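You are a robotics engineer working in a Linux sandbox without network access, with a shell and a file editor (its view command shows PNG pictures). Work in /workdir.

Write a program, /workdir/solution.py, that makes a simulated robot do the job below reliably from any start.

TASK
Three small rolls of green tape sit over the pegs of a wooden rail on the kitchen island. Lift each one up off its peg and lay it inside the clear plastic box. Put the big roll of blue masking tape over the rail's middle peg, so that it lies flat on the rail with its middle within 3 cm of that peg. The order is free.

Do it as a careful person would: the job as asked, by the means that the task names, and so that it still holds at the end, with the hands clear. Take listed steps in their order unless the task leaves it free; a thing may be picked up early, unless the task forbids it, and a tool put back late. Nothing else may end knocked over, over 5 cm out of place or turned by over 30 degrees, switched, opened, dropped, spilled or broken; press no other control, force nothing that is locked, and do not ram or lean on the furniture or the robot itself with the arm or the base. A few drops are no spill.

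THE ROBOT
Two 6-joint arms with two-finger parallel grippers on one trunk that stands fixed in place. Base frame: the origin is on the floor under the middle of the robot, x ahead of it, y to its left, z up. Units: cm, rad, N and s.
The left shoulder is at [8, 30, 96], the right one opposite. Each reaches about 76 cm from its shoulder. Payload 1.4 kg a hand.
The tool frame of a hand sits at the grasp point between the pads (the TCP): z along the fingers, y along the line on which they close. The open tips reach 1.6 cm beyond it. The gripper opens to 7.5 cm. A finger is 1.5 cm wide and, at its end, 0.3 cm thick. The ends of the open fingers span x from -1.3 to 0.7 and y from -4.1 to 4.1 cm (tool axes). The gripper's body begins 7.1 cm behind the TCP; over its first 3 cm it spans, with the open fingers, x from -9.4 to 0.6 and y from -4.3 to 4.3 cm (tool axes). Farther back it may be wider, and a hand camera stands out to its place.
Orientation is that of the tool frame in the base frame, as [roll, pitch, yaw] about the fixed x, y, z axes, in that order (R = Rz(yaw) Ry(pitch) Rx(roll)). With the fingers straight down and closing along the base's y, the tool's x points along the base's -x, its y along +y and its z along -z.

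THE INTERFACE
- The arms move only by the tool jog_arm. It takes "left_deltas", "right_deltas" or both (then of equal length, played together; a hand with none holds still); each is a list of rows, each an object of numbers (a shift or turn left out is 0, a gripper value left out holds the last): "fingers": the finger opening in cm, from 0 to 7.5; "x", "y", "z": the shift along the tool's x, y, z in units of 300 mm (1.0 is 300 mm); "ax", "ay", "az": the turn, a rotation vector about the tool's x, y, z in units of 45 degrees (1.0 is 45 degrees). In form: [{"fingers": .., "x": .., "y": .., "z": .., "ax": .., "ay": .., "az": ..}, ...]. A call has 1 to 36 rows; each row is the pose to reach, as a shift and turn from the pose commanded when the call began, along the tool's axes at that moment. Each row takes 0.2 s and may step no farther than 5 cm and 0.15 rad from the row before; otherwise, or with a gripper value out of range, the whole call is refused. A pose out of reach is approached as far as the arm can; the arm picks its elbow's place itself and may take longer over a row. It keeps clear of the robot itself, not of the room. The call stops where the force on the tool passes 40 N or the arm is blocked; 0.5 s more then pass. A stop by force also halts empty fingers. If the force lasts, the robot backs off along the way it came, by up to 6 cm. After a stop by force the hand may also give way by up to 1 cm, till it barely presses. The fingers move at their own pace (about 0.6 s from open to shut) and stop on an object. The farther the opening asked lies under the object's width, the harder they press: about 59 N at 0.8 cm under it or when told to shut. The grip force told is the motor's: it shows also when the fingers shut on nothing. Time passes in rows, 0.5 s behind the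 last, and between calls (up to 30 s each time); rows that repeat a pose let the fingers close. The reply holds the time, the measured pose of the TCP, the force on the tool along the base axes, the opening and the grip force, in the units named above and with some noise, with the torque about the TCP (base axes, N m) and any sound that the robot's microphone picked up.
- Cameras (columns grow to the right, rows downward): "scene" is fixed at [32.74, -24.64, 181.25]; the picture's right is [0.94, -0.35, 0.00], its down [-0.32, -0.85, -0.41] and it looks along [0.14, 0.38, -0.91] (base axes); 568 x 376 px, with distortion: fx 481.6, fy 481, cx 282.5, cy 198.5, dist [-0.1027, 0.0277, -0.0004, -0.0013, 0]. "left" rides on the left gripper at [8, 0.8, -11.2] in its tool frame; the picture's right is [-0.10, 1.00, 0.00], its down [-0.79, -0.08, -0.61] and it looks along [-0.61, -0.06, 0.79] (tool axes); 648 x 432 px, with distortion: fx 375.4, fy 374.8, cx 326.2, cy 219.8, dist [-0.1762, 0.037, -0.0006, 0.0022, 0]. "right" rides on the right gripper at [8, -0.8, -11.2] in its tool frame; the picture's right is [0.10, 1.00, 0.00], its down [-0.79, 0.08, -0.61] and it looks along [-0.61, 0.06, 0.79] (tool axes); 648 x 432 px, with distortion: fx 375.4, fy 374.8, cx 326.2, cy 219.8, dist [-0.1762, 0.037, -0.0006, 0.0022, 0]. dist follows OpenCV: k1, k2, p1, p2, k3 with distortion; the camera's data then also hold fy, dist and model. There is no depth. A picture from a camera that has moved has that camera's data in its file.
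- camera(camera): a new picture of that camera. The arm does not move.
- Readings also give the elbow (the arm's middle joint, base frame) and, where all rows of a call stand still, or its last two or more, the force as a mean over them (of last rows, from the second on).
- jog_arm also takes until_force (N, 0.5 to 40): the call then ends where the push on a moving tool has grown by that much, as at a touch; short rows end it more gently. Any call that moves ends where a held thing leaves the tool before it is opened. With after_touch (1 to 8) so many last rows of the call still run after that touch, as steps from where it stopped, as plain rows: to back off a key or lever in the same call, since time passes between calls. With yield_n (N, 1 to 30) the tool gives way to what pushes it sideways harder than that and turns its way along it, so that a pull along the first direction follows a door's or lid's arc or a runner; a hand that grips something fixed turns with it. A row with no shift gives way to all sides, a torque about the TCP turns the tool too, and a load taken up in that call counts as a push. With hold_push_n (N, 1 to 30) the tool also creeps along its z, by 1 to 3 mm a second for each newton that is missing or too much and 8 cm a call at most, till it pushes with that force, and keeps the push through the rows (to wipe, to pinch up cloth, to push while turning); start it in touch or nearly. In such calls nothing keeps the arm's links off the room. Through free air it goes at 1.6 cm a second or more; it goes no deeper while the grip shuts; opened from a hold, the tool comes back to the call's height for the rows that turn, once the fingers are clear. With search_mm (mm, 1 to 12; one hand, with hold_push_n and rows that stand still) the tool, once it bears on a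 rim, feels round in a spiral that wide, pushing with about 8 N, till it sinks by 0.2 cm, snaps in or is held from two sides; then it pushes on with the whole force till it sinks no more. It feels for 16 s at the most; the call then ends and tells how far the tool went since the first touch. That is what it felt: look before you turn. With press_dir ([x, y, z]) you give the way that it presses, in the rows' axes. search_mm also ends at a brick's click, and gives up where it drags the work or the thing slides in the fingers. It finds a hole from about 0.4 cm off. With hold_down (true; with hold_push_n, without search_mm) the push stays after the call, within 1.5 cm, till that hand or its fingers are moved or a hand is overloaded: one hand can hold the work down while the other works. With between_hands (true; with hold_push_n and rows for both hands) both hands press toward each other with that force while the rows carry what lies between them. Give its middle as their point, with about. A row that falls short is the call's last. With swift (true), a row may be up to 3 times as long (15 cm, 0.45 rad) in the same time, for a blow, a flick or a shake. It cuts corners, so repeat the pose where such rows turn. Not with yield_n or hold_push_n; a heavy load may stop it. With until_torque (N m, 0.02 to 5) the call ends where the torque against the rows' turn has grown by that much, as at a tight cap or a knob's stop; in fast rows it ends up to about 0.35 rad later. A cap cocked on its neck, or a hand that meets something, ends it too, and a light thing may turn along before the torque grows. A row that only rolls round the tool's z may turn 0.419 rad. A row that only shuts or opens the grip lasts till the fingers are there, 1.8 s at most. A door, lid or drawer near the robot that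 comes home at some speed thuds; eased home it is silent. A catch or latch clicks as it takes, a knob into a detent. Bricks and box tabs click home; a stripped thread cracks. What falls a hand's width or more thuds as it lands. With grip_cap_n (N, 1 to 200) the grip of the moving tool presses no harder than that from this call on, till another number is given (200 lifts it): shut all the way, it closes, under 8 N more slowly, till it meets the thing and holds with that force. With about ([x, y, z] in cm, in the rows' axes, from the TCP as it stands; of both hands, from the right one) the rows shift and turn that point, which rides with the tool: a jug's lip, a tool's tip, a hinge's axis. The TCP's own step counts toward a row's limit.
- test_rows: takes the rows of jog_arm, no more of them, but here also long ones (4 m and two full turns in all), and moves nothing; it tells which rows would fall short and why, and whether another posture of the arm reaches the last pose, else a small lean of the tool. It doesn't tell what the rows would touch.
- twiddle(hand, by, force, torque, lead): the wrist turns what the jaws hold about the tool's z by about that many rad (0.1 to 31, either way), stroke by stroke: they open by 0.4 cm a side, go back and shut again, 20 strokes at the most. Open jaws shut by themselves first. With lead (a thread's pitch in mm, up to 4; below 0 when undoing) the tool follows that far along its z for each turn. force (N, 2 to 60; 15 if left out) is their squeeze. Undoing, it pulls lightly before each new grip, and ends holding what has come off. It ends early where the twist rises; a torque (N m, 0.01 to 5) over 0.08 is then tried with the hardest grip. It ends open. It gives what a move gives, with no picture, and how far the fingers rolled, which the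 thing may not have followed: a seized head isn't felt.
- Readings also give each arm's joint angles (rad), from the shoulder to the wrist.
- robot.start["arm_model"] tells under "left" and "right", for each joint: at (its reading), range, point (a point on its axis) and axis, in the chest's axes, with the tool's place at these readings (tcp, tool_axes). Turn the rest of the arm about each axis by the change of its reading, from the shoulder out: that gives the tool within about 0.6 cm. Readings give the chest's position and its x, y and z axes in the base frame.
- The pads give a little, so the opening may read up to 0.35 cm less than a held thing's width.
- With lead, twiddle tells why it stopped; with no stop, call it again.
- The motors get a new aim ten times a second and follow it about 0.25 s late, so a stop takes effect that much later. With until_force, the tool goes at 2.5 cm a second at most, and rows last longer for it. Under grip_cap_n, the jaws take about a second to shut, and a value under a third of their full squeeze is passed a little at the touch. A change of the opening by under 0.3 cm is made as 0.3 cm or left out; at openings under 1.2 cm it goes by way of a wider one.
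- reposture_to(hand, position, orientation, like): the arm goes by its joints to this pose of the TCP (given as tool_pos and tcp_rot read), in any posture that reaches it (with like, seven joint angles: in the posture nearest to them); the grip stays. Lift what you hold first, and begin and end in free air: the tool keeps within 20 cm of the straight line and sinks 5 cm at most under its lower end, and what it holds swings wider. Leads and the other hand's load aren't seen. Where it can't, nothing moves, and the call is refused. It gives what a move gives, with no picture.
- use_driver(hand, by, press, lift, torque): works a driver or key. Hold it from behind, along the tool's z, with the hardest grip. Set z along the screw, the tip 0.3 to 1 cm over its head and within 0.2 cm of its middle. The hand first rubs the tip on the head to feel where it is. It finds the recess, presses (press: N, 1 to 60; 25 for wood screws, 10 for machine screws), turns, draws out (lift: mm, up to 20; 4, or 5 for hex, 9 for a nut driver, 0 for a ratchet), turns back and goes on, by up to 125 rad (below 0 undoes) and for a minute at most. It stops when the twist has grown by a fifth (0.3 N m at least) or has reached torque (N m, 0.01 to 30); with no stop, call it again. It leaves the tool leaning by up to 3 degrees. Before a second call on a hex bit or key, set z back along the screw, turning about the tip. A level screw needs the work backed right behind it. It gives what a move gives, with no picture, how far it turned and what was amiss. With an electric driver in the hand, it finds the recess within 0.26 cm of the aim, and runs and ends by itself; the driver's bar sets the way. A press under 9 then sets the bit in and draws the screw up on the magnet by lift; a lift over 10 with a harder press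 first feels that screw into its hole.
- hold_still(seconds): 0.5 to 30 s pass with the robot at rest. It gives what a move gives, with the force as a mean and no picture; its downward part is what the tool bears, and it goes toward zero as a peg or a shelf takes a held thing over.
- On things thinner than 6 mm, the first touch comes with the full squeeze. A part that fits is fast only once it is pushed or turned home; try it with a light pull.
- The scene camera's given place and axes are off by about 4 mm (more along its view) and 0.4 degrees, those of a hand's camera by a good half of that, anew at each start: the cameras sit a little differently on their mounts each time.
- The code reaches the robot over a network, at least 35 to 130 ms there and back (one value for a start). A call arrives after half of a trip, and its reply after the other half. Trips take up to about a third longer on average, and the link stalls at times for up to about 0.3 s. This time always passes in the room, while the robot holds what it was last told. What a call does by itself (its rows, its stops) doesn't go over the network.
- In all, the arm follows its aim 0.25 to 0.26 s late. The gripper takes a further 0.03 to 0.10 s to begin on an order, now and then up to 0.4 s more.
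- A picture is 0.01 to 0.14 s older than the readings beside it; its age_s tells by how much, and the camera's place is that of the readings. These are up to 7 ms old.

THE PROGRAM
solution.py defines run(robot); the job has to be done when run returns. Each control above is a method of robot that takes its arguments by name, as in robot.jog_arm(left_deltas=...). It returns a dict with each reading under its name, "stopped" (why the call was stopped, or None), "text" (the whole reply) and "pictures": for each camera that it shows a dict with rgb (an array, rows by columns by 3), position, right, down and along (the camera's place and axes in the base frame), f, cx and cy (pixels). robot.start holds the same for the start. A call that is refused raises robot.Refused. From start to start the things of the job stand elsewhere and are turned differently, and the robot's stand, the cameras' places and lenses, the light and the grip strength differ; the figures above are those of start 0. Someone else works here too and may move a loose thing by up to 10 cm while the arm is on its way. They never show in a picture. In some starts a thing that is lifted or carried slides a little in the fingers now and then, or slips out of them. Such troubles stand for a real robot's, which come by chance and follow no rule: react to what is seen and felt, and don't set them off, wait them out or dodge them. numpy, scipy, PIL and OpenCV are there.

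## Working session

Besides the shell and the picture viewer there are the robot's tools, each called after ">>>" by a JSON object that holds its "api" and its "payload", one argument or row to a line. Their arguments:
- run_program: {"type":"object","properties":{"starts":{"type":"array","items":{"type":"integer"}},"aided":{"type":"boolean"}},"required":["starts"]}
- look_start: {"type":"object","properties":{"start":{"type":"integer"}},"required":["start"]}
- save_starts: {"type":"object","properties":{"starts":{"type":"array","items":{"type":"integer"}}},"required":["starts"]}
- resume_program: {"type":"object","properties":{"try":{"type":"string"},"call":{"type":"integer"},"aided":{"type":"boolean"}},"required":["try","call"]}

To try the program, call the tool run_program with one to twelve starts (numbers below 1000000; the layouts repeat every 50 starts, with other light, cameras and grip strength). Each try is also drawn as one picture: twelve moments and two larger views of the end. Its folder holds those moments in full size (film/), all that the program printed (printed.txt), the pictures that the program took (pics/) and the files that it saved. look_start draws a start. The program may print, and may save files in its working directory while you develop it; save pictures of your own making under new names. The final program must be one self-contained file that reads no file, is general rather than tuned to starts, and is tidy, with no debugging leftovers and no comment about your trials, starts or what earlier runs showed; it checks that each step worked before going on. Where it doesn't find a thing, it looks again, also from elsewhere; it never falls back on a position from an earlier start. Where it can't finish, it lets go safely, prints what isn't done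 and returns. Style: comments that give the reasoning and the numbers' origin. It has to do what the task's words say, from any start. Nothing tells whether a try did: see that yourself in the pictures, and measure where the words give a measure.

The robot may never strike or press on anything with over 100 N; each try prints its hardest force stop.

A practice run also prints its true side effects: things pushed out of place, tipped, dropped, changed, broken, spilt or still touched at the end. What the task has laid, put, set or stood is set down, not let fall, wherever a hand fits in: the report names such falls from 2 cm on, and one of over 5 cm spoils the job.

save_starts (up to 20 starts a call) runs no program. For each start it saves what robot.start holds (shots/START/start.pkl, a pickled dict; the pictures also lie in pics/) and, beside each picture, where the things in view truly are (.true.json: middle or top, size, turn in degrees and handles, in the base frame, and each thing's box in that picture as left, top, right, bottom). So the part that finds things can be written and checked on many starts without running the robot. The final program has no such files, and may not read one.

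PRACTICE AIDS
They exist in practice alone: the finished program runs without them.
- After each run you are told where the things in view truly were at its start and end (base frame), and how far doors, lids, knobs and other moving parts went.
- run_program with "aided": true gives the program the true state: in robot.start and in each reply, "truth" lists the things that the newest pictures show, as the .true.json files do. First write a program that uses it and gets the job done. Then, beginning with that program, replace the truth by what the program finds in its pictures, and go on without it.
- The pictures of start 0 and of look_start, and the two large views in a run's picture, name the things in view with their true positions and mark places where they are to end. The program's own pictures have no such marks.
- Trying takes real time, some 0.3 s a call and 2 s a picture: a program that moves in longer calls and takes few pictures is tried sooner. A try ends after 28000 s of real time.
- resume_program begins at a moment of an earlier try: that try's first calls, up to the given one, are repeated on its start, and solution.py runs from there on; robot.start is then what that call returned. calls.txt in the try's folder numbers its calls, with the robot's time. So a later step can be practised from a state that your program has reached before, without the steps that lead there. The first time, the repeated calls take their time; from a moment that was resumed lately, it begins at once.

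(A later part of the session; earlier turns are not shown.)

View /workdir/out/sheet0.png

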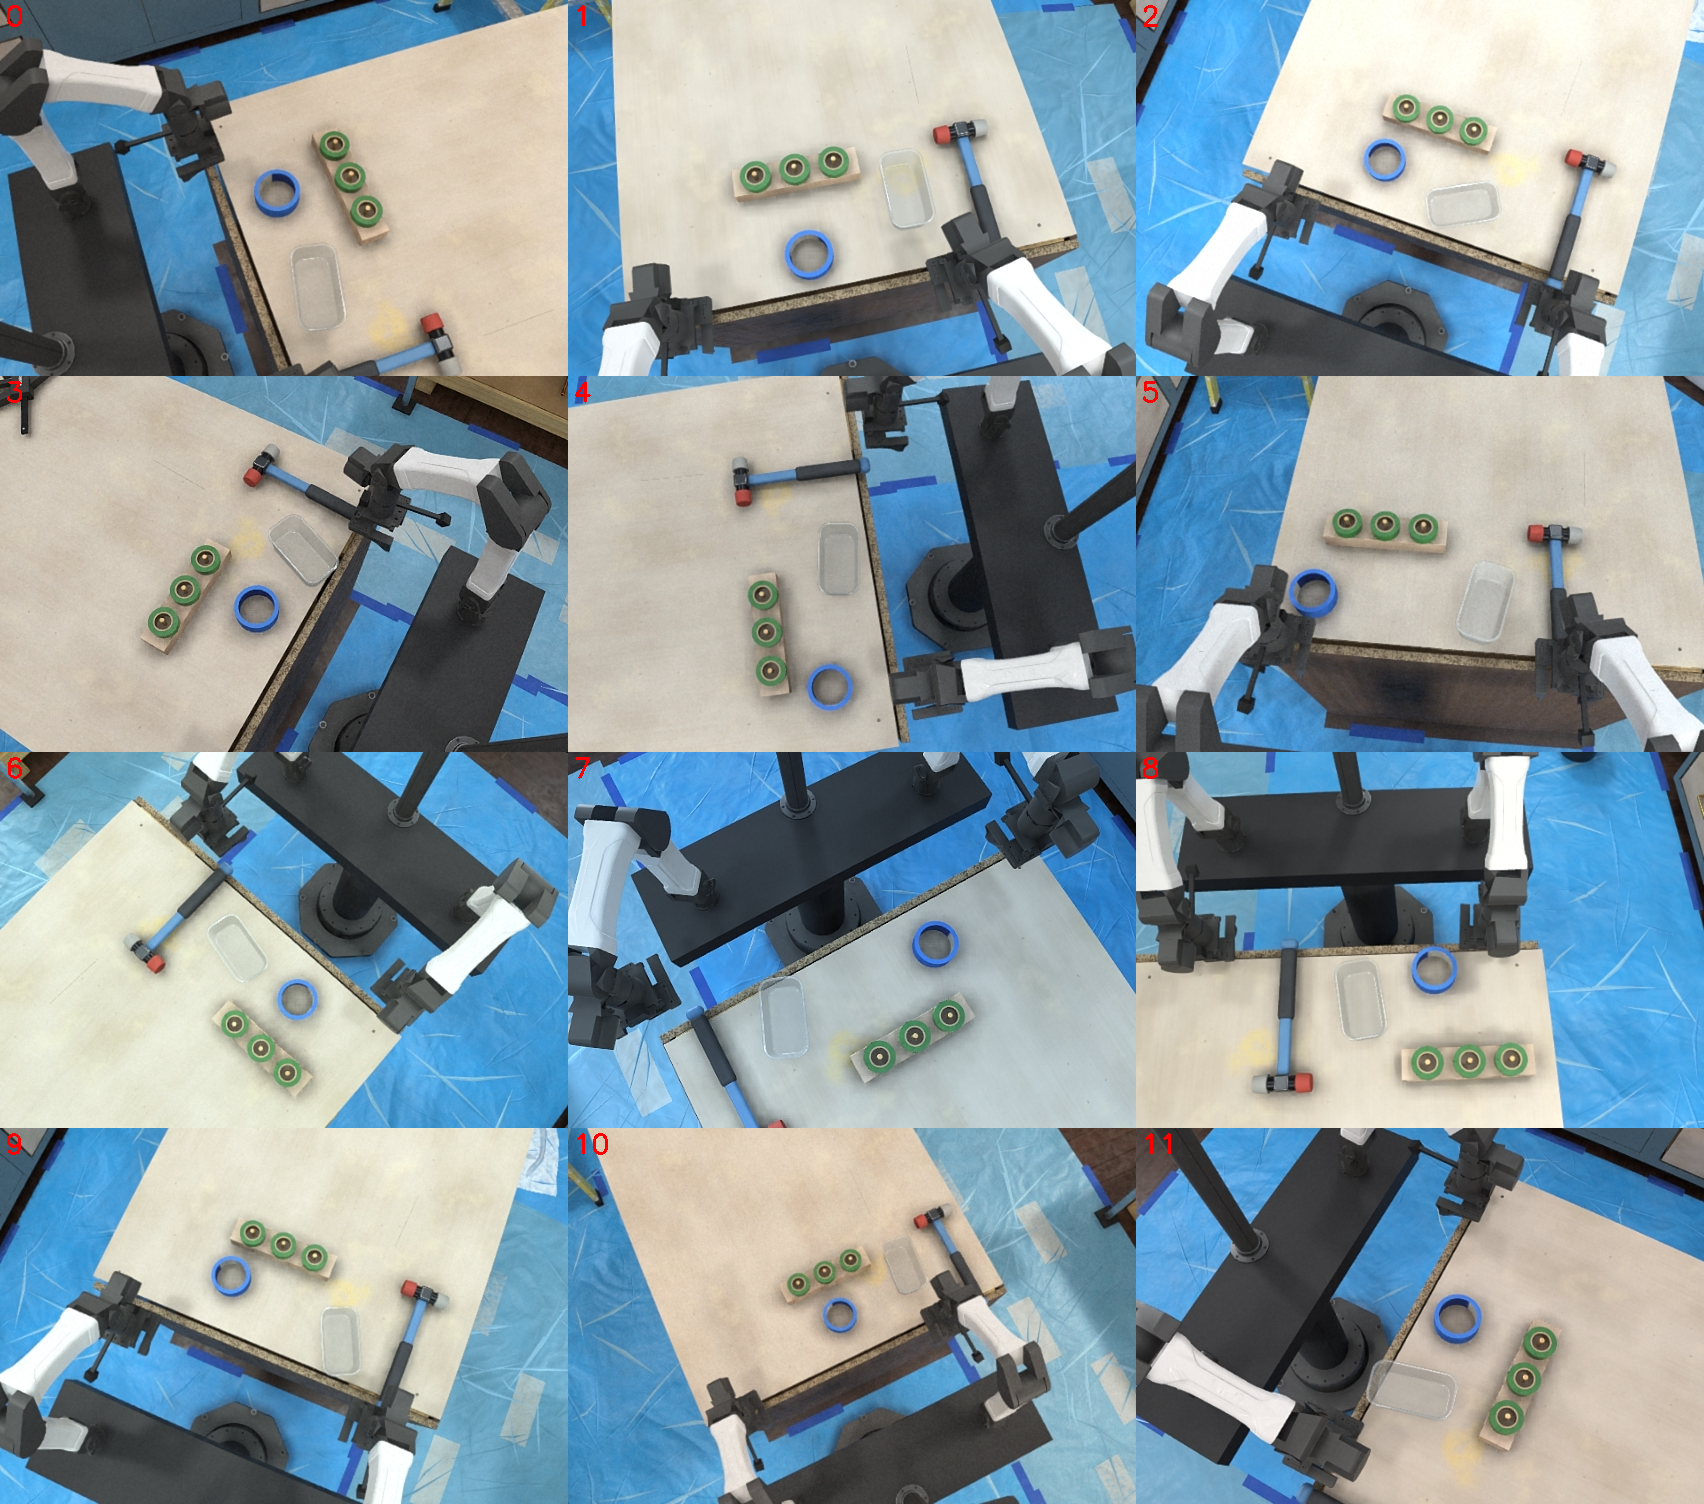

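View /workdir/out/sheet1.png

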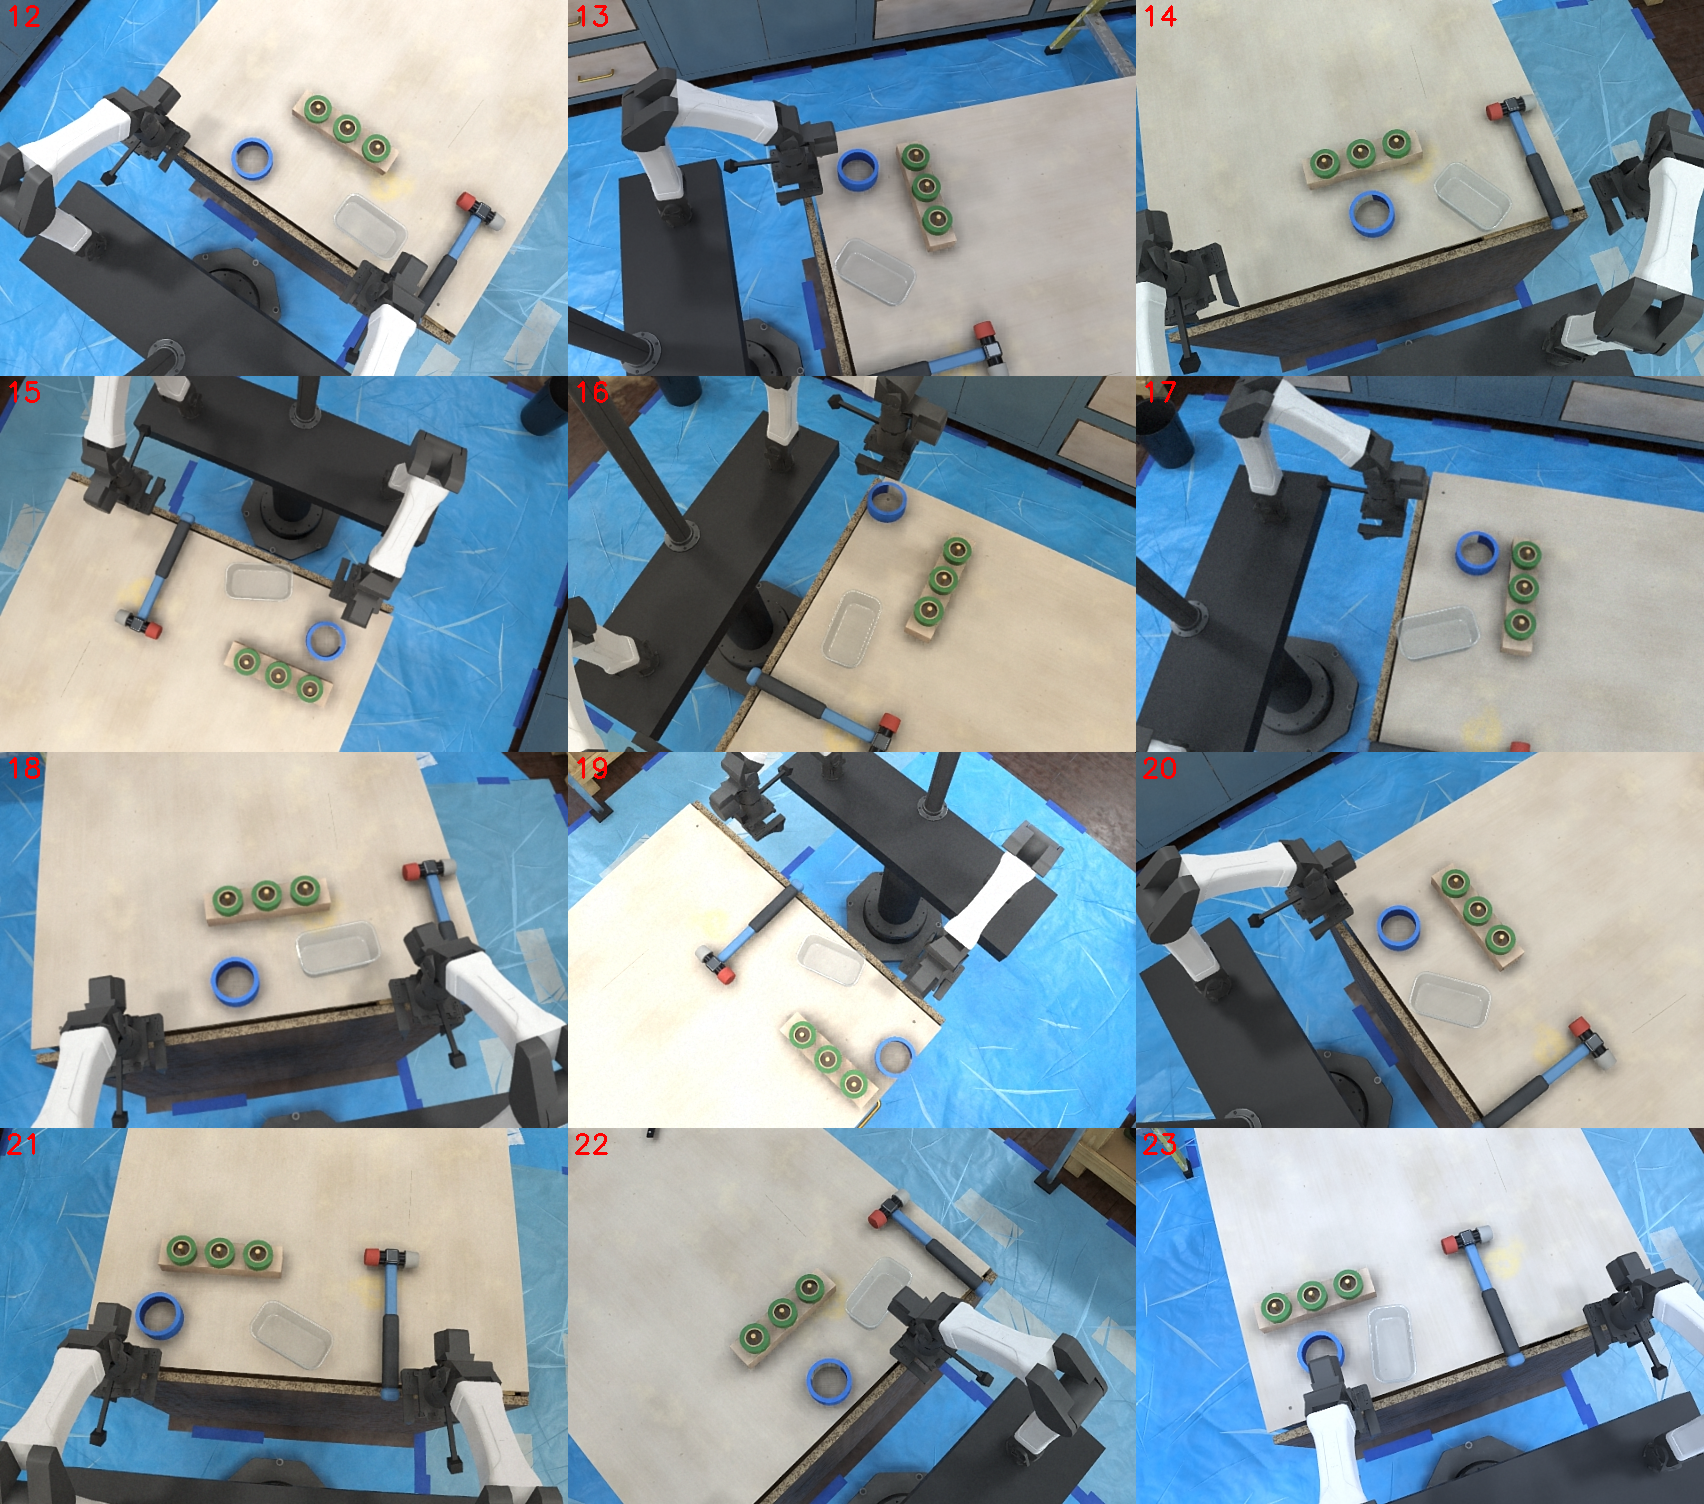

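```bash
cd /workdir; cat > dev/crops.py <<'E'
import pickle,json,cv2,numpy as np
rows=[]
for i in [0,5,13,19]:
    d=pickle.load(open(f'shots/{i}/start.pkl','rb'))
    t=json.load(open(f'shots/{i}/pics/000_scene.true.json'))['things']
    im=d['pictures']['scene']['rgb'][:,:,::-1]
    r=[]
    for n in ['dowelled rail','masking tape roll','food box']:
        b=[x for x in t if x['name']==n and 'box' in x][0]['box']
        c=((b[0]+b[2])/2,(b[1]+b[3])/2); s=max(b[2]-b[0],b[3]-b[1])+16
        M=np.array([[400/s,0,200-c[0]*400/s],[0,400/s,200-c[1]*400/s]])
        r.append(cv2.warpAffine(im,M,(400,400),flags=cv2.INTER_CUBIC))
    rows.append(np.vstack(r))
cv2.imwrite('out/crops.png',np.hstack(rows))
E
python3 dev/crops.py
python3 -c "
import json,pickle
for i in range(40,60):
    t=json.load(open(f'shots/{i}/pics/000_scene.true.json'))['things']
    d=pickle.load(open(f'shots/{i}/start.pkl','rb'))
    s=''
    for x in t:
        if 'centre' in x and 'size' in x and x['name']!='insulating tape': s+=f\" | {x['name'][:4]} {x['centre'][:2]} {x['yaw']:.0f}\"
    print(i,s)
import numpy as np
S=set()
for i in range(60):
    t=json.load(open(f'shots/{i}/pics/000_scene.true.json'))['things']
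    d=pickle.load(open(f'shots/{i}/start.pkl','rb'))
    for x in t:
        if 'size' in x: S.add((x['name'],tuple(x['size']),tuple(x.get('foot_top_z',[]))))
    if i%6==0: print(i,d['left_tool_pos'],d['right_tool_pos'],d['chest position'],[ (c,p['rgb'].shape,p['f']) for c,p in d['pictures'].items()], [x['centre'] for x in t if x['name']=='insulating tape'])
for s in sorted(S): print(s)
"
```

```text
40  | mask [51.0, 20.2] -105 | dowe [62.0, 9.7] -90 | food [43.1, -9.6] 106 | soft [50.5, -26.8] 0
41  | mask [51.0, 17.2] -112 | dowe [62.0, 14.8] -90 | soft [50.5, -21.7] 0 | food [47.5, -2.4] 46
42  | mask [50.3, 41.4] -46 | dowe [67.0, 30.8] -90 | food [50.7, 12.3] -107 | soft [55.5, -5.7] 0
43  | mask [49.8, 29.5] 62 | dowe [67.0, 24.4] -90 | food [55.2, 5.5] 66 | soft [55.5, -12.1] 0
44  | mask [49.5, 19.5] -114 | dowe [62.0, 20.9] -90 | soft [50.5, -15.6] 0 | food [49.3, 2.2] -75
45  | mask [51.4, 0.3] 122 | dowe [67.0, -5.4] -90 | food [46.5, -25.7] -90 | soft [55.5, -41.9] 0
46  | mask [53.5, 28.4] 83 | dowe [67.0, 29.9] -90 | food [55.1, 9.8] 87 | soft [55.5, -6.6] 0
47  | mask [44.6, 2.4] 87 | dowe [62.0, -3.1] -90 | food [47.9, -14.7] 57 | soft [50.5, -39.6] 0
48  | mask [40.5, 29.9] 13 | dowe [57.0, 19.6] -90 | food [41.2, 7.0] 139
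49  | mask [51.4, 12.2] -125 | dowe [62.0, -1.6] -90 | food [49.7, -12.2] 111 | soft [50.5, -38.1] 0
50  | mask [47.3, 15.0] 176 | dowe [62.0, 11.8] -90 | food [47.1, -6.8] -104 | soft [50.5, -24.4] -1
51  | mask [44.7, 3.8] 51 | dowe [62.0, 3.5] -90 | food [53.4, -17.6] -1 | soft [50.5, -33.0] 0
52  | mask [54.6, 14.6] -174 | dowe [67.0, 5.7] -90 | food [50.3, -5.4] -62 | soft [55.5, -30.8] 0
53  | mask [47.5, -5.9] 140 | dowe [62.0, -1.3] -90 | food [45.0, -21.6] -22 | soft [50.6, -37.0] -3
54  | mask [55.6, 27.5] 118 | dowe [67.0, 14.5] -90 | food [49.9, 0.9] 82 | soft [55.5, -22.0] 0
55  | mask [46.7, 26.0] 155 | dowe [62.0, 12.9] -90 | food [46.7, -8.6] 166 | soft [50.5, -23.9] 2
56  | mask [53.2, 12.3] 152 | dowe [67.0, 13.6] -90 | food [53.8, -6.0] -102 | soft [55.5, -22.9] 0
57  | mask [42.6, 8.5] 65 | dowe [57.0, -5.9] -90 | food [41.1, -26.5] -22 | soft [45.5, -42.4] 0
58  | mask [42.6, 18.0] 167 | dowe [62.0, 23.7] -90 | food [49.1, 3.0] -172 | soft [50.5, -12.8] 0
59  | mask [55.8, 13.5] 40 | dowe [67.0, 4.4] -90 | food [50.7, -16.6] -155 | soft [55.5, -32.1] 0
0 [30.26, 30.12, 88.82] [29.84, -24.73, 88.49] [-0.01, 0.0, 96.0] [('scene', (376, 568, 3), 481.6), ('right', (432, 648, 3), 375.4), ('left', (432, 648, 3), 375.4)] [[62.0, 19.8, 93.5], [62.0, 3.8, 93.5], [62.0, 11.8, 93.5]]
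6 [30.88, 29.77, 88.47] [30.69, -30.06, 88.46] [0.01, 0.01, 95.99] [('scene', (376, 568, 3), 417.3), ('right', (432, 648, 3), 375.4), ('left', (432, 648, 3), 375.4)] [[67.0, 21.6, 93.5], [67.0, 5.6, 93.5], [67.0, 13.6, 93.5]]
12 [30.69, 30.08, 88.47] [30.61, -29.78, 88.41] [-0.02, -0.01, 95.99] [('scene', (376, 568, 3), 425.5), ('right', (432, 648, 3), 375.4), ('left', (432, 648, 3), 375.4)] [[62.0, 4.1, 93.5], [62.0, -11.9, 93.5], [62.0, -3.9, 93.5]]
18 [30.5, 30.14, 88.42] [29.99, -24.51, 88.44] [0.0, -0.02, 96.0] [('scene', (376, 568, 3), 481.6), ('right', (432, 648, 3), 375.4), ('left', (432, 648, 3), 375.4)] [[62.0, 9.5, 93.5], [62.0, -6.5, 93.5], [62.0, 1.5, 93.5]]
24 [30.6, 30.22, 88.45] [29.44, -37.9, 88.48] [-0.0, 0.0, 95.99] [('scene', (376, 568, 3), 445.4), ('right', (432, 648, 3), 375.4), ('left', (432, 648, 3), 375.4)] [[62.0, 17.8, 93.5], [62.0, 1.8, 93.5], [62.0, 9.8, 93.5]]
30 [30.56, 30.0, 103.32] [23.69, -46.32, 103.49] [0.01, -0.01, 95.99] [('scene', (376, 568, 3), 481.5), ('right', (432, 648, 3), 375.4), ('left', (432, 648, 3), 375.4)] [[57.0, 16.9, 93.5], [57.0, 0.9, 93.5], [57.0, 8.9, 93.5]]
36 [30.26, 29.98, 103.13] [23.72, -46.34, 103.47] [0.01, 0.0, 96.0] [('scene', (376, 568, 3), 481.6), ('right', (432, 648, 3), 375.4), ('left', (432, 648, 3), 375.4)] [[57.0, 11.8, 93.5], [57.0, -4.2, 93.5], [57.0, 3.8, 93.5]]
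42 [30.59, 30.24, 88.51] [30.73, -30.1, 88.47] [0.01, 0.0, 96.0] [('scene', (376, 568, 3), 481.6), ('right', (432, 648, 3), 375.4), ('left', (432, 648, 3), 375.4)] [[67.0, 38.8, 93.5], [67.0, 22.8, 93.5], [67.0, 30.8, 93.5]]
48 [30.56, 30.22, 103.24] [23.68, -46.12, 103.34] [0.02, 0.0, 95.99] [('scene', (376, 568, 3), 453.6), ('right', (432, 648, 3), 375.4), ('left', (432, 648, 3), 375.4)] [[57.0, 27.6, 93.5], [57.0, 11.6, 93.5], [57.0, 19.6, 93.5]]
54 [30.65, 29.9, 88.48] [30.66, -29.99, 88.44] [-0.02, 0.01, 96.0] [('scene', (376, 568, 3), 430.3), ('right', (432, 648, 3), 375.4), ('left', (432, 648, 3), 375.4)] [[67.0, 22.5, 93.5], [67.0, 6.5, 93.5], [67.0, 14.5, 93.5]]
('dowelled rail', (26.0, 6.0, 3.8), (88.8, 92.6))
('food box', (13.0, 5.8), ())
('food box', (16.2, 9.0, 6.1), (88.8, 94.9))
('insulating tape', (6.2, 6.2, 1.9), (92.6, 94.5))
('masking tape roll', (9.4, 8.9, 3.6), (88.8, 92.4))
('soft-face mallet', (32.4, 11.4, 3.9), (88.5, 92.7))
```

View /workdir/out/crops.png

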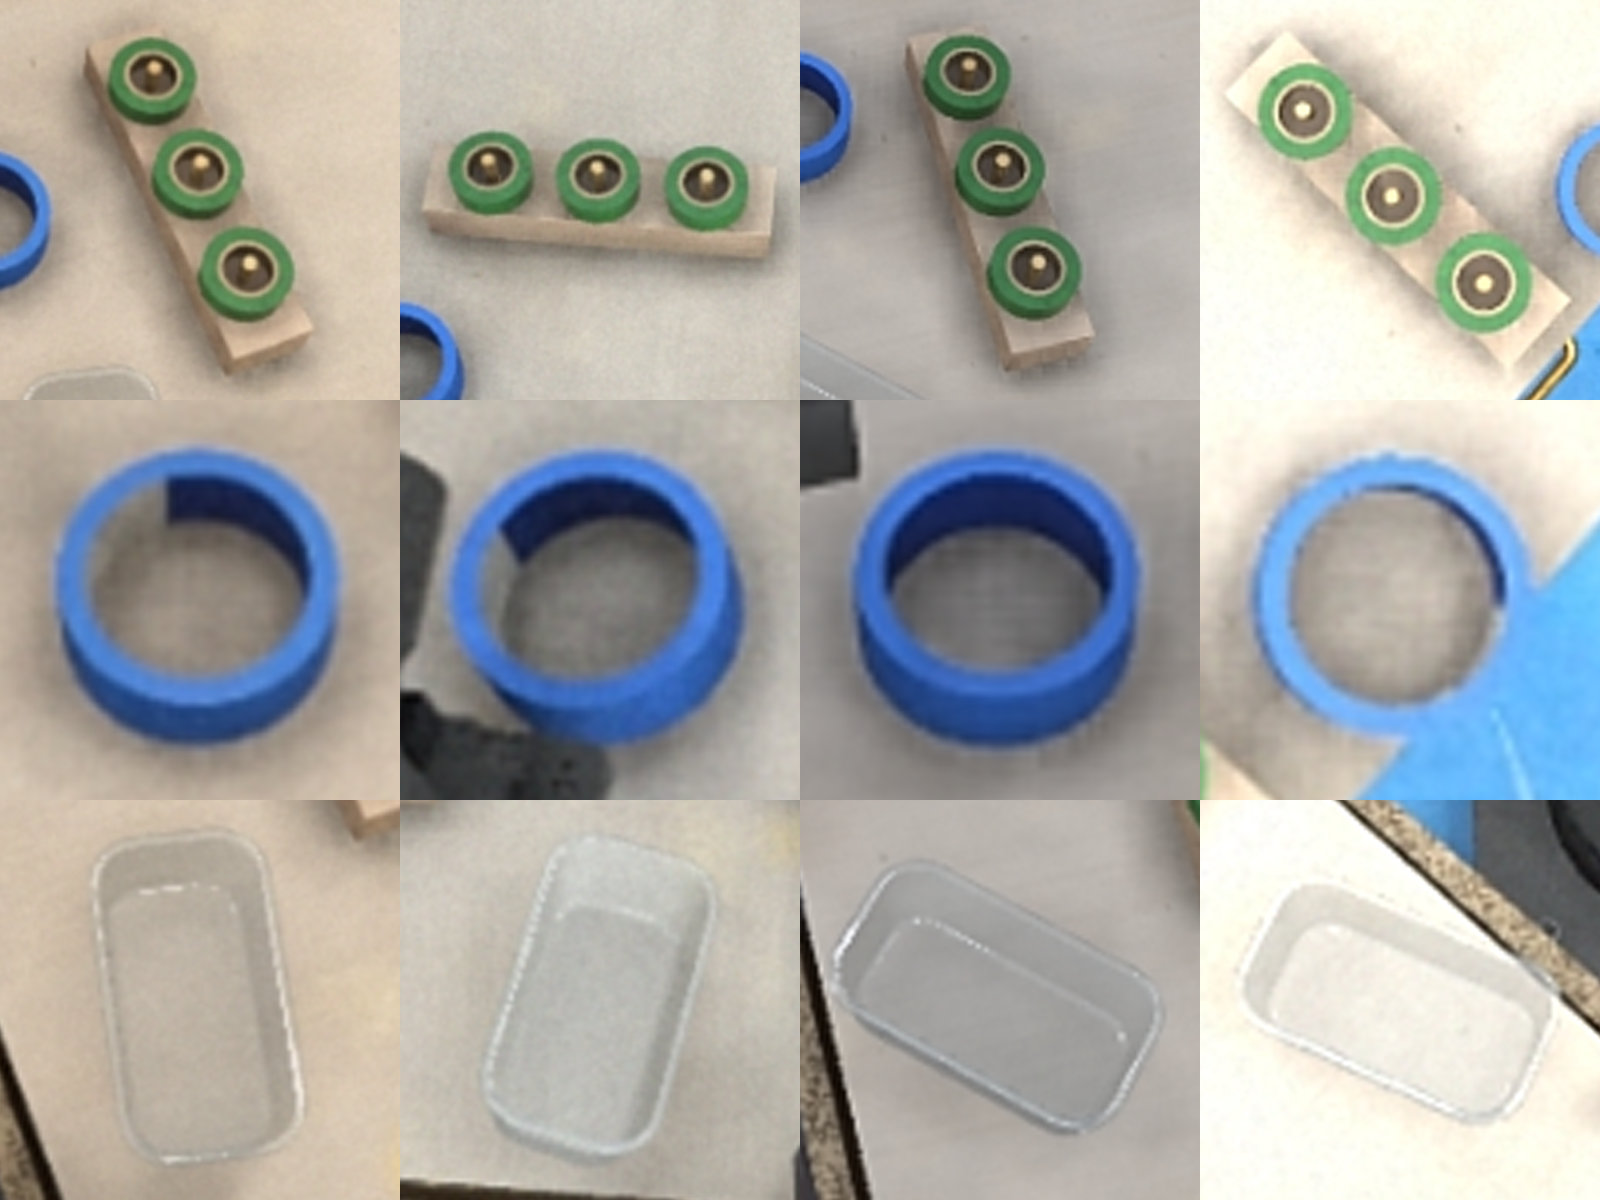

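```bash
cd /workdir; cat > dev/kin.py <<'E'
import numpy as np, pickle, json
from scipy.spatial.transform import Rotation as Rot
def rotv(v): return Rot.from_rotvec(v).as_matrix()
class Kin:
    def __init__(s,m,chest):
        idx=[i for i in range(7) if np.linalg.norm(m['axis'][i])>0.5]
        s.idx=idx
        s.q0=np.array(m['at'])[idx]; s.rng=np.array(m['range'])[idx]
        s.pt=np.array(m['point'])[idx]+chest; s.ax=np.array(m['axis'])[idx]
        s.ax/=np.linalg.norm(s.ax,axis=1)[:,None]
        s.p=np.array(m['tcp'])+chest; s.R=np.array(m['tool_axes']).T
    def fk(s,q):
        R=np.eye(3);t=np.zeros(3);P=[];A=[]
        for a,p,d in zip(s.ax,s.pt,q-s.q0):
            P.append(R@p+t);A.append(R@a)
            Q=rotv(a*d); t=t+R@(p-Q@p); R=R@Q
        return R@s.p+t,R@s.R,np.array(P),np.array(A)
    def ik(s,p,R,q=None,n=60):
        if q is None:
            q=np.array([0,1.0,1.0,0.5,1.57,0.]); az=np.arctan2(p[1]-s.pt[0,1],p[0]-s.pt[0,0]); q[0]=az*s.ax[0,2]
        for i in range(n):
            pp,RR,P,A=s.fk(q)
            e=np.r_[p-pp,20*Rot.from_matrix(R@RR.T).as_rotvec()]
            if np.linalg.norm(e)<0.02: return q
            J=np.vstack([np.cross(A,pp-P).T,20*A.T])
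            dq=np.linalg.solve(J.T@J+0.5*np.eye(6),J.T@e)
            dq*=min(1,0.4/np.abs(dq).max())
            q=np.clip(q+dq,s.rng[:,0],s.rng[:,1])
        return None
def orient(az,th):
    z=np.array([np.sin(th)*np.cos(az),np.sin(th)*np.sin(az),-np.cos(th)]); y=np.array([-np.sin(az),np.cos(az),0])
    return np.column_stack([np.cross(y,z),y,z])
def truth(i):
    t=json.load(open(f'/workdir/shots/{i}/pics/000_scene.true.json'))['things']
    g=lambda n:[x for x in t if x['name']==n and 'centre' in x]
    return dict(green=sorted([x['centre'] for x in g('insulating tape')],key=lambda c:c[1]),blue=g('masking tape roll')[0]['centre'],box=g('food box')[0],rail=g('dowelled rail')[0]['centre'])
if __name__=='__main__':
    d=pickle.load(open('shots/0/start.pkl','rb'))
    K={h:Kin(d['arm_model'][h],np.array(d['chest position'])) for h in('left','right')}
    def minth(h,p):
        k=K[h]; az=np.arctan2(p[1]-k.pt[0,1],p[0]-k.pt[0,0])
        for th in range(0,90,3):
            R=orient(az,np.radians(th))
            q=k.ik(np.array(p)-R[:,2]*1.0,R,n=25)
            if q is not None and q[2]>0.55: return th
        return 99
    k=K['left']
    for q4 in (0.035,0.2,0.4,0.55,0.7):
        _,_,P,_=k.fk(np.array([0,1,q4,0,1.57,0])); print(q4,np.linalg.norm(P[3]-P[1]))
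    for i in range(50):
        t=truth(i)
        print(i,[ (minth('left',[g[0],g[1],93.7]),minth('right',[g[0],g[1],93.7])) for g in t['green']],'box',[minth(h,t['box']['centre'][:2]+[90.5]) for h in K],'blue',[minth(h,t['blue'][:2]+[91.5]) for h in K])
E
python3 dev/kin.py
```

```text
0.035 51.34951097344146
0.2 51.610233180600765
0.4 51.455840140200394
0.55 51.002545706091965
0.7 50.262651467427
0 [(42, 48), (36, 60), (33, 75)] box [24, 6] blue [3, 39]
1 [(51, 42), (42, 48), (36, 60)] box [51, 12] blue [6, 18]
2 [(57, 54), (51, 63), (45, 75)] box [27, 15] blue [18, 48]
3 [(57, 36), (48, 45), (39, 54)] box [45, 0] blue [24, 9]
4 [(48, 63), (45, 78), (42, 99)] box [21, 21] blue [15, 78]
5 [(42, 51), (36, 63), (30, 78)] box [27, 6] blue [0, 57]
6 [(51, 63), (45, 75), (42, 99)] box [36, 21] blue [15, 42]
7 [(54, 24), (42, 30), (33, 39)] box [48, 0] blue [0, 21]
8 [(33, 66), (30, 87), (30, 99)] box [15, 24] blue [0, 36]
9 [(60, 51), (51, 60), (45, 72)] box [45, 6] blue [21, 48]
10 [(63, 33), (51, 39), (42, 48)] box [72, 9] blue [27, 15]
11 [(57, 36), (48, 42), (39, 51)] box [33, 0] blue [9, 18]
12 [(60, 36), (48, 42), (42, 51)] box [45, 0] blue [0, 27]
13 [(36, 60), (33, 75), (30, 99)] box [9, 18] blue [0, 66]
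14 [(48, 27), (39, 33), (30, 42)] box [42, 0] blue [12, 9]
15 [(36, 60), (30, 78), (30, 99)] box [0, 21] blue [3, 66]
16 [(30, 45), (24, 54), (21, 69)] box [15, 6] blue [0, 51]
17 [(48, 66), (42, 84), (39, 99)] box [18, 27] blue [15, 72]
18 [(54, 39), (45, 48), (36, 57)] box [33, 6] blue [3, 27]
19 [(42, 99), (39, 99), (39, 99)] box [9, 36] blue [15, 99]
20 [(45, 45), (39, 57), (33, 69)] box [18, 9] blue [0, 39]
21 [(39, 54), (33, 63), (30, 84)] box [15, 9] blue [0, 60]
22 [(81, 30), (63, 33), (51, 39)] box [78, 3] blue [27, 0]
23 [(30, 78), (30, 99), (30, 99)] box [0, 39] blue [3, 75]
24 [(42, 48), (36, 57), (33, 69)] box [18, 0] blue [0, 33]
25 [(66, 33), (54, 39), (45, 45)] box [48, 0] blue [21, 12]
26 [(60, 36), (51, 42), (42, 48)] box [51, 3] blue [15, 15]
27 [(39, 51), (36, 63), (30, 78)] box [21, 9] blue [0, 39]
28 [(27, 45), (24, 57), (21, 75)] box [9, 3] blue [0, 48]
29 [(51, 39), (42, 48), (36, 57)] box [33, 0] blue [9, 27]
30 [(36, 36), (27, 48), (24, 57)] box [24, 0] blue [0, 33]
31 [(42, 87), (39, 99), (39, 99)] box [12, 33] blue [18, 99]
32 [(36, 36), (30, 45), (24, 54)] box [30, 0] blue [0, 15]
33 [(39, 54), (33, 66), (30, 99)] box [12, 12] blue [3, 63]
34 [(60, 36), (51, 42), (42, 48)] box [54, 0] blue [24, 6]
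35 [(57, 36), (48, 42), (39, 51)] box [45, 0] blue [12, 42]
36 [(42, 33), (33, 39), (27, 51)] box [15, 0] blue [0, 24]
37 [(81, 30), (63, 33), (51, 39)] box [99, 0] blue [42, 0]
38 [(39, 36), (30, 45), (24, 54)] box [24, 0] blue [0, 42]
39 [(51, 39), (42, 48), (36, 57)] box [42, 0] blue [12, 15]
40 [(45, 48), (36, 57), (33, 69)] box [24, 0] blue [6, 51]
41 [(39, 54), (33, 66), (30, 84)] box [21, 12] blue [6, 48]
42 [(42, 99), (39, 99), (42, 99)] box [9, 39] blue [6, 99]
43 [(42, 81), (39, 99), (39, 99)] box [24, 36] blue [3, 69]
44 [(36, 63), (30, 78), (30, 99)] box [18, 21] blue [3, 48]
45 [(75, 45), (63, 51), (54, 57)] box [54, 0] blue [24, 24]
46 [(42, 99), (39, 99), (42, 99)] box [21, 42] blue [9, 75]
47 [(60, 36), (48, 42), (42, 51)] box [39, 3] blue [9, 15]
48 [(27, 51), (21, 63), (18, 84)] box [0, 15] blue [0, 57]
49 [(57, 36), (48, 45), (39, 51)] box [36, 6] blue [12, 39]
```

```bash
cd /workdir; cat > solution.py <<'E'
import numpy as np, pickle, time, os, sys
from scipy.spatial.transform import Rotation as Rot
def orient(az,th):
    az,th=np.radians([az,th])
    z=np.array([np.sin(th)*np.cos(az),np.sin(th)*np.sin(az),-np.cos(th)]); y=np.array([-np.sin(az),np.cos(az),0])
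    return np.column_stack([np.cross(y,z),y,z])
def run(robot):
    print(os.getcwd(),os.listdir('.'),[m for m in dir(robot) if not m.startswith('_')])
    log=[robot.start]
    def pose(h,r): return np.array(r[h+'_tool_pos']),Rot.from_euler('xyz',r[h+'_tcp_rot']).as_matrix()
    cmd={h:pose(h,robot.start) for h in('left','right')}
    def go(h,p,R=None,fingers=None,step=3.5,**kw):
        p0,R0=cmd[h]; R=R0 if R is None else R; p=np.array(p,float)
        d=R0.T@(p-p0); w=Rot.from_matrix(R0.T@R).as_rotvec()
        n=int(max(1,np.ceil(np.linalg.norm(d)/step),np.ceil(np.linalg.norm(w)/0.12)))
        rows=[]
        for s in list(np.arange(1,n+1)/n)+[1,1]:
            r=dict(zip(('x','y','z'),map(float,d*s/30))); r.update(zip(('ax','ay','az'),map(float,w*s/(np.pi/4))))
            if fingers is not None: r['fingers']=fingers
            rows.append(r)
        t=time.time()
        r=robot.jog_arm(**{h+'_deltas':rows},**kw); cmd[h]=(p,R); log.append(r)
        pm,Rm=pose(h,r)
        print(h,'cmd',p.round(2),'err',(pm-p).round(2),np.degrees(Rot.from_matrix(Rm@R.T).as_rotvec()).round(2),'F',r[h+'_contact_force'],r['stopped'],list(r['pictures']),round(time.time()-t,2),r['t'])
        return r
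    def cam(c):
        t=time.time(); r=robot.camera(camera=c); log.append(r); print('cam',c,list(r['pictures']),round(time.time()-t,2),r['t'],len(log)-1); return r
    r=go('left',cmd['left'][0]+[0,0,18]); print(r['text'])
    go('right',cmd['right'][0]+[0,0,18])
    r=cam('scene'); print(r['text'])
    go('left',[46,14,108],orient(-20,0)); cam('left')
    go('left',[56,12,106],orient(-15,35)); cam('left')
    go('left',[57,12.5,100],orient(-15,42)); cam('left');cam('scene')
    go('left',[60,12.3,97],orient(-15,42)); cam('left')
    for d in ([0,0.2,0],[0,0.2,0],[0,0.2,0],[0,-0.2,0],[0,-0.2,0],[0,-0.2,0],[0,0,.3],[0,0,.3],[0,0,-.3],[0,0,-.3]):
        go('left',cmd['left'][0]+d)
    go('left',[50,20,112],orient(0,20))
    go('right',[47,-7,106],orient(20,0)); cam('right')
    go('right',[47,-7,101],orient(20,20)); cam('right')
    go('right',[42,-14,112],orient(20,20))
    go('right',[45,-5,118],orient(80,45)); cam('right'); cam('scene')
    go('left',[50,20,112],orient(60,20)); cam('right');cam('scene')
    go('left',[50,20,112],fingers=0); cam('right'); cam('left')
    pickle.dump(log,open('explore1.pkl','wb'))
E
```

```text
(no output)
```

>>> {"api": "run_program", "payload": {
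  "starts": [0],
  "aided": true
}}

```text
start 0: the program crashed; ended at 3 s after 3 calls; force stops 0; side effects: none; picture: runs/005_start0/film.png
truly, at the start (base frame, cm): insulating tape middle [62.0, 19.8, 93.5], turned -90.0 degrees; food box top [47.1, -6.8, 89.2], turned -104.0 degrees; insulating tape middle [62.0, 3.8, 93.5], turned -90.0 degrees; insulating tape middle [62.0, 11.8, 93.5], turned -90.0 degrees; masking tape roll middle [47.3, 15.0, 90.6], turned 176.0 degrees; dowelled rail middle [62.0, 11.8, 90.7], turned -90.0 degrees; food box middle [47.1, -6.8, 91.8], turned -104.0 degrees; soft-face mallet middle [50.6, -23.9, 90.6], turned -3.0 degrees; dowel 1 middle [62.0, 19.8, 93.8], slid to 0.0 (shut -0.1, open 1.5); dowel 2 middle [62.0, 11.8, 93.8], slid to 0.0 (shut -0.1, open 1.5); dowel 3 middle [62.0, 3.8, 93.8], slid to 0.0 (shut -0.1, open 1.5)
truly, at the end (base frame, cm): insulating tape middle [62.0, 19.8, 93.5], turned -90.0 degrees; food box top [47.1, -6.8, 89.2], turned -104.0 degrees; insulating tape middle [62.0, 3.8, 93.5], turned -90.0 degrees; insulating tape middle [62.0, 11.8, 93.5], turned -90.0 degrees; masking tape roll middle [47.3, 15.0, 90.6], turned 176.0 degrees; dowelled rail middle [62.0, 11.8, 90.7], turned -90.0 degrees; food box middle [47.1, -6.8, 91.8], turned -104.0 degrees; soft-face mallet middle [50.6, -23.9, 90.6], turned -3.0 degrees; dowel 1 middle [62.0, 19.8, 93.8], slid to 0.0 (shut -0.1, open 1.5); dowel 2 middle [62.0, 11.8, 93.8], slid to 0.0 (shut -0.1, open 1.5); dowel 3 middle [62.0, 3.8, 93.8], slid to 0.0 (shut -0.1, open 1.5)
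truly, parts that move: dowel 1 slides from -1 (shut) to 15 (open) mm: 0 at the start, 0 to 0 on the way, 0 at the end; dowel 2 slides from -1 (shut) to 15 (open) mm: 0 at the start, 0 to 0 on the way, 0 at the end; dowel 3 slides from -1 (shut) to 15 (open) mm: 0 at the start, 0 to 0 on the way, 0 at the end
/workdir/runs/005_start0 ['.link', 'solution.py', 'printed.txt', 'pics'] ['Refused', 'start']
left cmd [ 30.26  30.12 106.82] err [-0.16  0.1  -3.77] [0. 0. 0.] F [-3.4, 0.3, -2.4] None [] 1.67 1.6
t: 1.6
left_tool_pos: [30.1, 30.22, 103.05]
left_tcp_rot: [3.134, -0.012, 3.138]
left_contact_force: [-3.4, 0.3, -2.4]
left_moment: [-0.03, -0.05, -0.01]
left_finger_gap: 7.49
left_finger_force: 0.0
left_joint angles: [-0.002, 0.077, 0.0, 1.548, 1.531, 1.578, -0.007]
left_elbow: [10.0, 30.0, 122.3]
left hand out of reach, approached as far as the arm can: row 5 (row 5: joint 4 at its end (1 is at the shoulder); short by 0.8 cm and 0.0 rad)
right_tool_pos: [29.84, -24.77, 88.5]
right_tcp_rot: [-3.129, 0.0, -3.136]
right_contact_force: [0.3, -0.5, 0.5]
right_moment: [-0.02, -0.04, 0.06]
right_finger_gap: 7.49
right_finger_force: 0.0
right_joint angles: [0.19, 0.131, 0.0, 2.072, 0.941, 1.583, 0.185]
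right_elbow: [11.4, -28.99, 122.2]
left joints allow a turn about the tool's z of: [1.92, -1.92]
chest position: [-0.01, 0.0, 96.0]
chest axes: [[1.0, 0.0, 0.0], [0.0, 1.0, 0.0], [0.0, 0.0, 1.0]]
right cmd [ 29.84 -24.73 106.49] err [-0.06 -0.09 -3.16] [-0.11 -0.4   0.06] F [1.7, -0.2, 1.3] None [] 1.52 3.4
Traceback (most recent call last):
  File "solution.py", line 30, in run
    r=cam('scene'); print(r['text'])
  File "solution.py", line 27, in cam
    t=time.time(); r=robot.camera(camera=c); log.append(r); print('cam',c,list(r['pictures']),round(time.time()-t,2),r['t'],len(log)-1); return r
                                                                                                                     ~^^^^^
KeyError: 't'
```

>>> {"api": "run_program", "payload": {
  "starts": [0],
  "aided": true
}}

```text
start 0: the program ran to its end; ended at 36 s after 37 calls; force stops 0; side effects: none; picture: runs/006_start0/film.png
truly, at the start (base frame, cm): insulating tape middle [62.0, 19.8, 93.5], turned -90.0 degrees; food box top [47.1, -6.8, 89.2], turned -104.0 degrees; insulating tape middle [62.0, 3.8, 93.5], turned -90.0 degrees; insulating tape middle [62.0, 11.8, 93.5], turned -90.0 degrees; masking tape roll middle [47.3, 15.0, 90.6], turned 176.0 degrees; dowelled rail middle [62.0, 11.8, 90.7], turned -90.0 degrees; food box middle [47.1, -6.8, 91.8], turned -104.0 degrees; soft-face mallet middle [50.6, -23.9, 90.6], turned -3.0 degrees; dowel 1 middle [62.0, 19.8, 93.8], slid to 0.0 (shut -0.1, open 1.5); dowel 2 middle [62.0, 11.8, 93.8], slid to 0.0 (shut -0.1, open 1.5); dowel 3 middle [62.0, 3.8, 93.8], slid to 0.0 (shut -0.1, open 1.5)
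truly, at the end (base frame, cm): insulating tape middle [62.0, 19.8, 93.5], turned -90.0 degrees; food box top [47.1, -6.8, 89.2], turned -104.0 degrees; insulating tape middle [62.0, 3.8, 93.5], turned -90.0 degrees; insulating tape middle [62.0, 11.8, 93.5], turned -90.0 degrees; masking tape roll middle [47.3, 15.0, 90.6], turned 176.0 degrees; dowelled rail middle [62.0, 11.8, 90.7], turned -90.0 degrees; food box middle [47.1, -6.8, 91.8], turned -104.0 degrees; dowel 1 middle [62.0, 19.8, 93.8], slid to 0.0 (shut -0.1, open 1.5); dowel 2 middle [62.0, 11.8, 93.8], slid to 0.0 (shut -0.1, open 1.5); soft-face mallet middle [50.6, -23.9, 90.6], turned -3.0 degrees; dowel 3 middle [62.0, 3.8, 93.8], slid to 0.0 (shut -0.1, open 1.5)
truly, parts that move: dowel 1 slides from -1 (shut) to 15 (open) mm: 0 at the start, 0 to 0 on the way, 0 at the end; dowel 2 slides from -1 (shut) to 15 (open) mm: 0 at the start, 0 to 0 on the way, 0 at the end; dowel 3 slides from -1 (shut) to 15 (open) mm: 0 at the start, 0 to 0 on the way, 0 at the end
rr [-9.39 11.08 -3.69] [ 1.25  5.78 10.58] F [1.0, -0.4, 0.6] None [] 13.6 []
left cmd [60.  12.7 97. ] err [-9.39 11.24 -3.68] [ 1.21  5.79 10.48] F [-0.1, -0.4, -0.1] None [] 14.8 []
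left cmd [60.  12.5 97. ] err [-9.41 11.29 -3.68] [ 1.22  5.79 10.37] F [-1.9, 0.0, -0.3] None [] 16.0 []
left cmd [60.  12.3 97. ] err [-9.41 11.42 -3.67] [ 1.24  5.67 10.4 ] F [-3.4, 1.7, -0.7] None [] 17.1 []
left cmd [60.  12.3 97.3] err [-9.26 11.4  -3.76] [ 1.1   5.4  10.33] F [-3.5, 0.6, -1.5] None [] 18.4 []
left cmd [60.  12.3 97.6] err [-9.22 11.34 -3.86] [ 1.12  5.51 10.33] F [-3.3, 0.8, -1.2] None [] 19.5 []
left cmd [60.  12.3 97.3] err [-9.22 11.33 -3.56] [ 1.12  5.51 10.33] F [-1.6, 0.9, -1.7] None [] 20.7 []
left cmd [60.  12.3 97. ] err [-9.12 11.29 -3.2 ] [ 1.03  5.01 10.33] F [0.8, 0.6, 1.5] None [] 21.9 []
left cmd [ 50.  20. 110.] err [-9.2   9.01 -3.09] [ 0.94  5.81 10.03] F [-2.3, 0.9, -2.4] None [] 24.1 []
right cmd [ 47.  -7. 104.] err [-10.73 -11.13  -1.56] [ -0.65   2.75 -12.  ] F [2.3, 0.3, 0.6] None [] 25.5 ['right hand out of reach, approached as far as the arm can: row 4 (row 4: joint 4 at its end (1 is at the shoulder); short by 3.0 cm and 0.035 rad)']
cam right ['right'] 1.32 ['stopped', 'text', 'taken', 'truth', 'pictures'] 25
right cmd [ 47.  -7. 101.] err [-10.72 -11.01  -1.71] [ -0.85   3.05 -12.03] F [3.6, 1.2, 2.3] None [] 27.2 []
cam right ['right'] 1.17 ['stopped', 'text', 'taken', 'truth', 'pictures'] 27
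right cmd [ 42. -14. 108.] err [-11.79  -9.66  -1.67] [ -1.3    3.37 -12.48] F [0.4, 1.4, -2.8] None [] 29.1 []
right cmd [ 45.   0. 112.] err [ -8.96 -10.91  -1.87] [ -0.99   3.07 -12.6 ] F [-0.2, 0.1, 0.4] None [] 31.8 []
cam right ['right'] 1.73 ['stopped', 'text', 'taken', 'truth', 'pictures'] 30
cam scene ['scene'] 0.68 ['stopped', 'text', 'taken', 'truth', 'pictures'] 31
left cmd [ 50.  20. 110.] err [-9.23  9.13 -2.58] [-0.15  4.79 -9.02] F [-2.9, 1.9, -1.2] None [] 34.0 ['left hand out of reach, approached as far as the arm can: row 7 (row 7: joint 4 at its end (1 is at the shoulder); short by 0.1 cm and 0.105 rad)']
cam right ['right'] 1.01 ['stopped', 'text', 'taken', 'truth', 'pictures'] 33
cam scene ['scene'] 0.72 ['stopped', 'text', 'taken', 'truth', 'pictures'] 34
left cmd [ 50.  20. 110.] err [-9.25  9.16 -2.61] [ 0.01  4.99 -8.99] F [-3.5, 0.3, -2.9] None [] 35.8 []
cam right ['right'] 0.95 ['stopped', 'text', 'taken', 'truth', 'pictures'] 36
cam left ['left'] 0.89 ['stopped', 'text', 'taken', 'truth', 'pictures'] 37
```

```bash
cd /workdir; cut -c1-260 runs/006_start0/printed.txt | head -22; ls runs/006_start0 runs/006_start0/pics | head -60 | tr '\n' ' '
```

```text
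/workdir/runs/006_start0 ['.link', 'solution.py', 'printed.txt', 'pics'] ['Refused', 'start']
left cmd [ 30.26  30.12 101.82] err [-0.15  0.08 -0.26] [ 0.    0.63 -0.06] F [-1.5, 0.0, -2.1] None [] 1.8 []
right cmd [ 29.84 -24.73 101.49] err [-0.1  -0.11 -0.31] [-0.23  0.51  0.06] F [-0.5, -0.5, -2.4] None [] 3.6 []
cam scene ['scene'] 0.83 ['stopped', 'text', 'taken', 'truth', 'pictures'] 3
taken
left cmd [ 46.  14. 106.] err [-8.48  8.73 -2.26] [ 1.19  5.3  10.31] F [-4.2, 2.4, -4.2] None [] 5.0 ['left hand out of reach, approached as far as the arm can: row 4 (row 4: joint 4 at its end (1 is at the shoulder); short by 2.3 cm and 0.035 rad)']
cam left ['left'] 1.38 ['stopped', 'text', 'taken', 'truth', 'pictures'] 5
left cmd [ 56.  12. 106.] err [-8.23 10.13 -3.66] [1.32 5.88 9.97] F [1.8, -1.1, 0.5] None [] 6.9 []
cam left ['left'] 1.71 ['stopped', 'text', 'taken', 'truth', 'pictures'] 7
left cmd [ 57.   12.5 100. ] err [-8.75 10.29 -3.59] [ 0.92  5.72 10.26] F [3.3, -1.2, 1.2] None [] 8.4 []
cam left ['left'] 1.02 ['stopped', 'text', 'taken', 'truth', 'pictures'] 9
cam scene ['scene'] 0.65 ['stopped', 'text', 'taken', 'truth', 'pictures'] 10
left cmd [60.  12.3 97. ] err [-9.53 11.04 -3.69] [ 1.25  5.78 10.58] F [-3.1, -0.6, -0.3] None [] 9.9 []
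cam left ['left'] 0.95 ['stopped', 'text', 'taken', 'truth', 'pictures'] 12
left cmd [60.  12.5 97. ] err [-9.48 11.01 -3.7 ] [ 1.26  5.78 10.46] F [-2.4, -0.7, -0.3] None [] 11.2 []
left cmd [60.  12.7 97. ] err [-9.44 11.07 -3.69] [ 1.25  5.78 10.58] F [-2.4, -0.2, -0.1] None [] 12.4 []
left cmd [60.  12.9 97. ] err [-9.39 11.08 -3.69] [ 1.25  5.78 10.58] F [1.0, -0.4, 0.6] None [] 13.6 []
left cmd [60.  12.7 97. ] err [-9.39 11.24 -3.68] [ 1.21  5.79 10.48] F [-0.1, -0.4, -0.1] None [] 14.8 []
left cmd [60.  12.5 97. ] err [-9.41 11.29 -3.68] [ 1.22  5.79 10.37] F [-1.9, 0.0, -0.3] None [] 16.0 []
left cmd [60.  12.3 97. ] err [-9.41 11.42 -3.67] [ 1.24  5.67 10.4 ] F [-3.4, 1.7, -0.7] None [] 17.1 []
left cmd [60.  12.3 97.3] err [-9.26 11.4  -3.76] [ 1.1   5.4  10.33] F [-3.5, 0.6, -1.5] None [] 18.4 []
left cmd [60.  12.3 97.6] err [-9.22 11.34 -3.86] [ 1.12  5.51 10.33] F [-3.3, 0.8, -1.2] None [] 19.5 []
runs/006_start0: calls.txt explore1.pkl film film.png pics printed.txt solution.py  runs/006_start0/pics: 000_left.json 000_left.png 000_right.json 000_right.png 000_scene.json 000_scene.png 003_scene.json 003_scene.png 005_left.json 005_left.png 007_left.json 007_left.png 009_left.json 009_left.png 010_scene.json 010_scene.png 012_left.json 012_left.png 028_right.json 028_right.png 030_right.json 030_right.png 034_right.json 034_right.png 035_scene.json 035_scene.png 037_right.json 037_right.png 038_scene.json 038_scene.png 040_right.json 040_right.png 041_left.json 041_left.png 
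```

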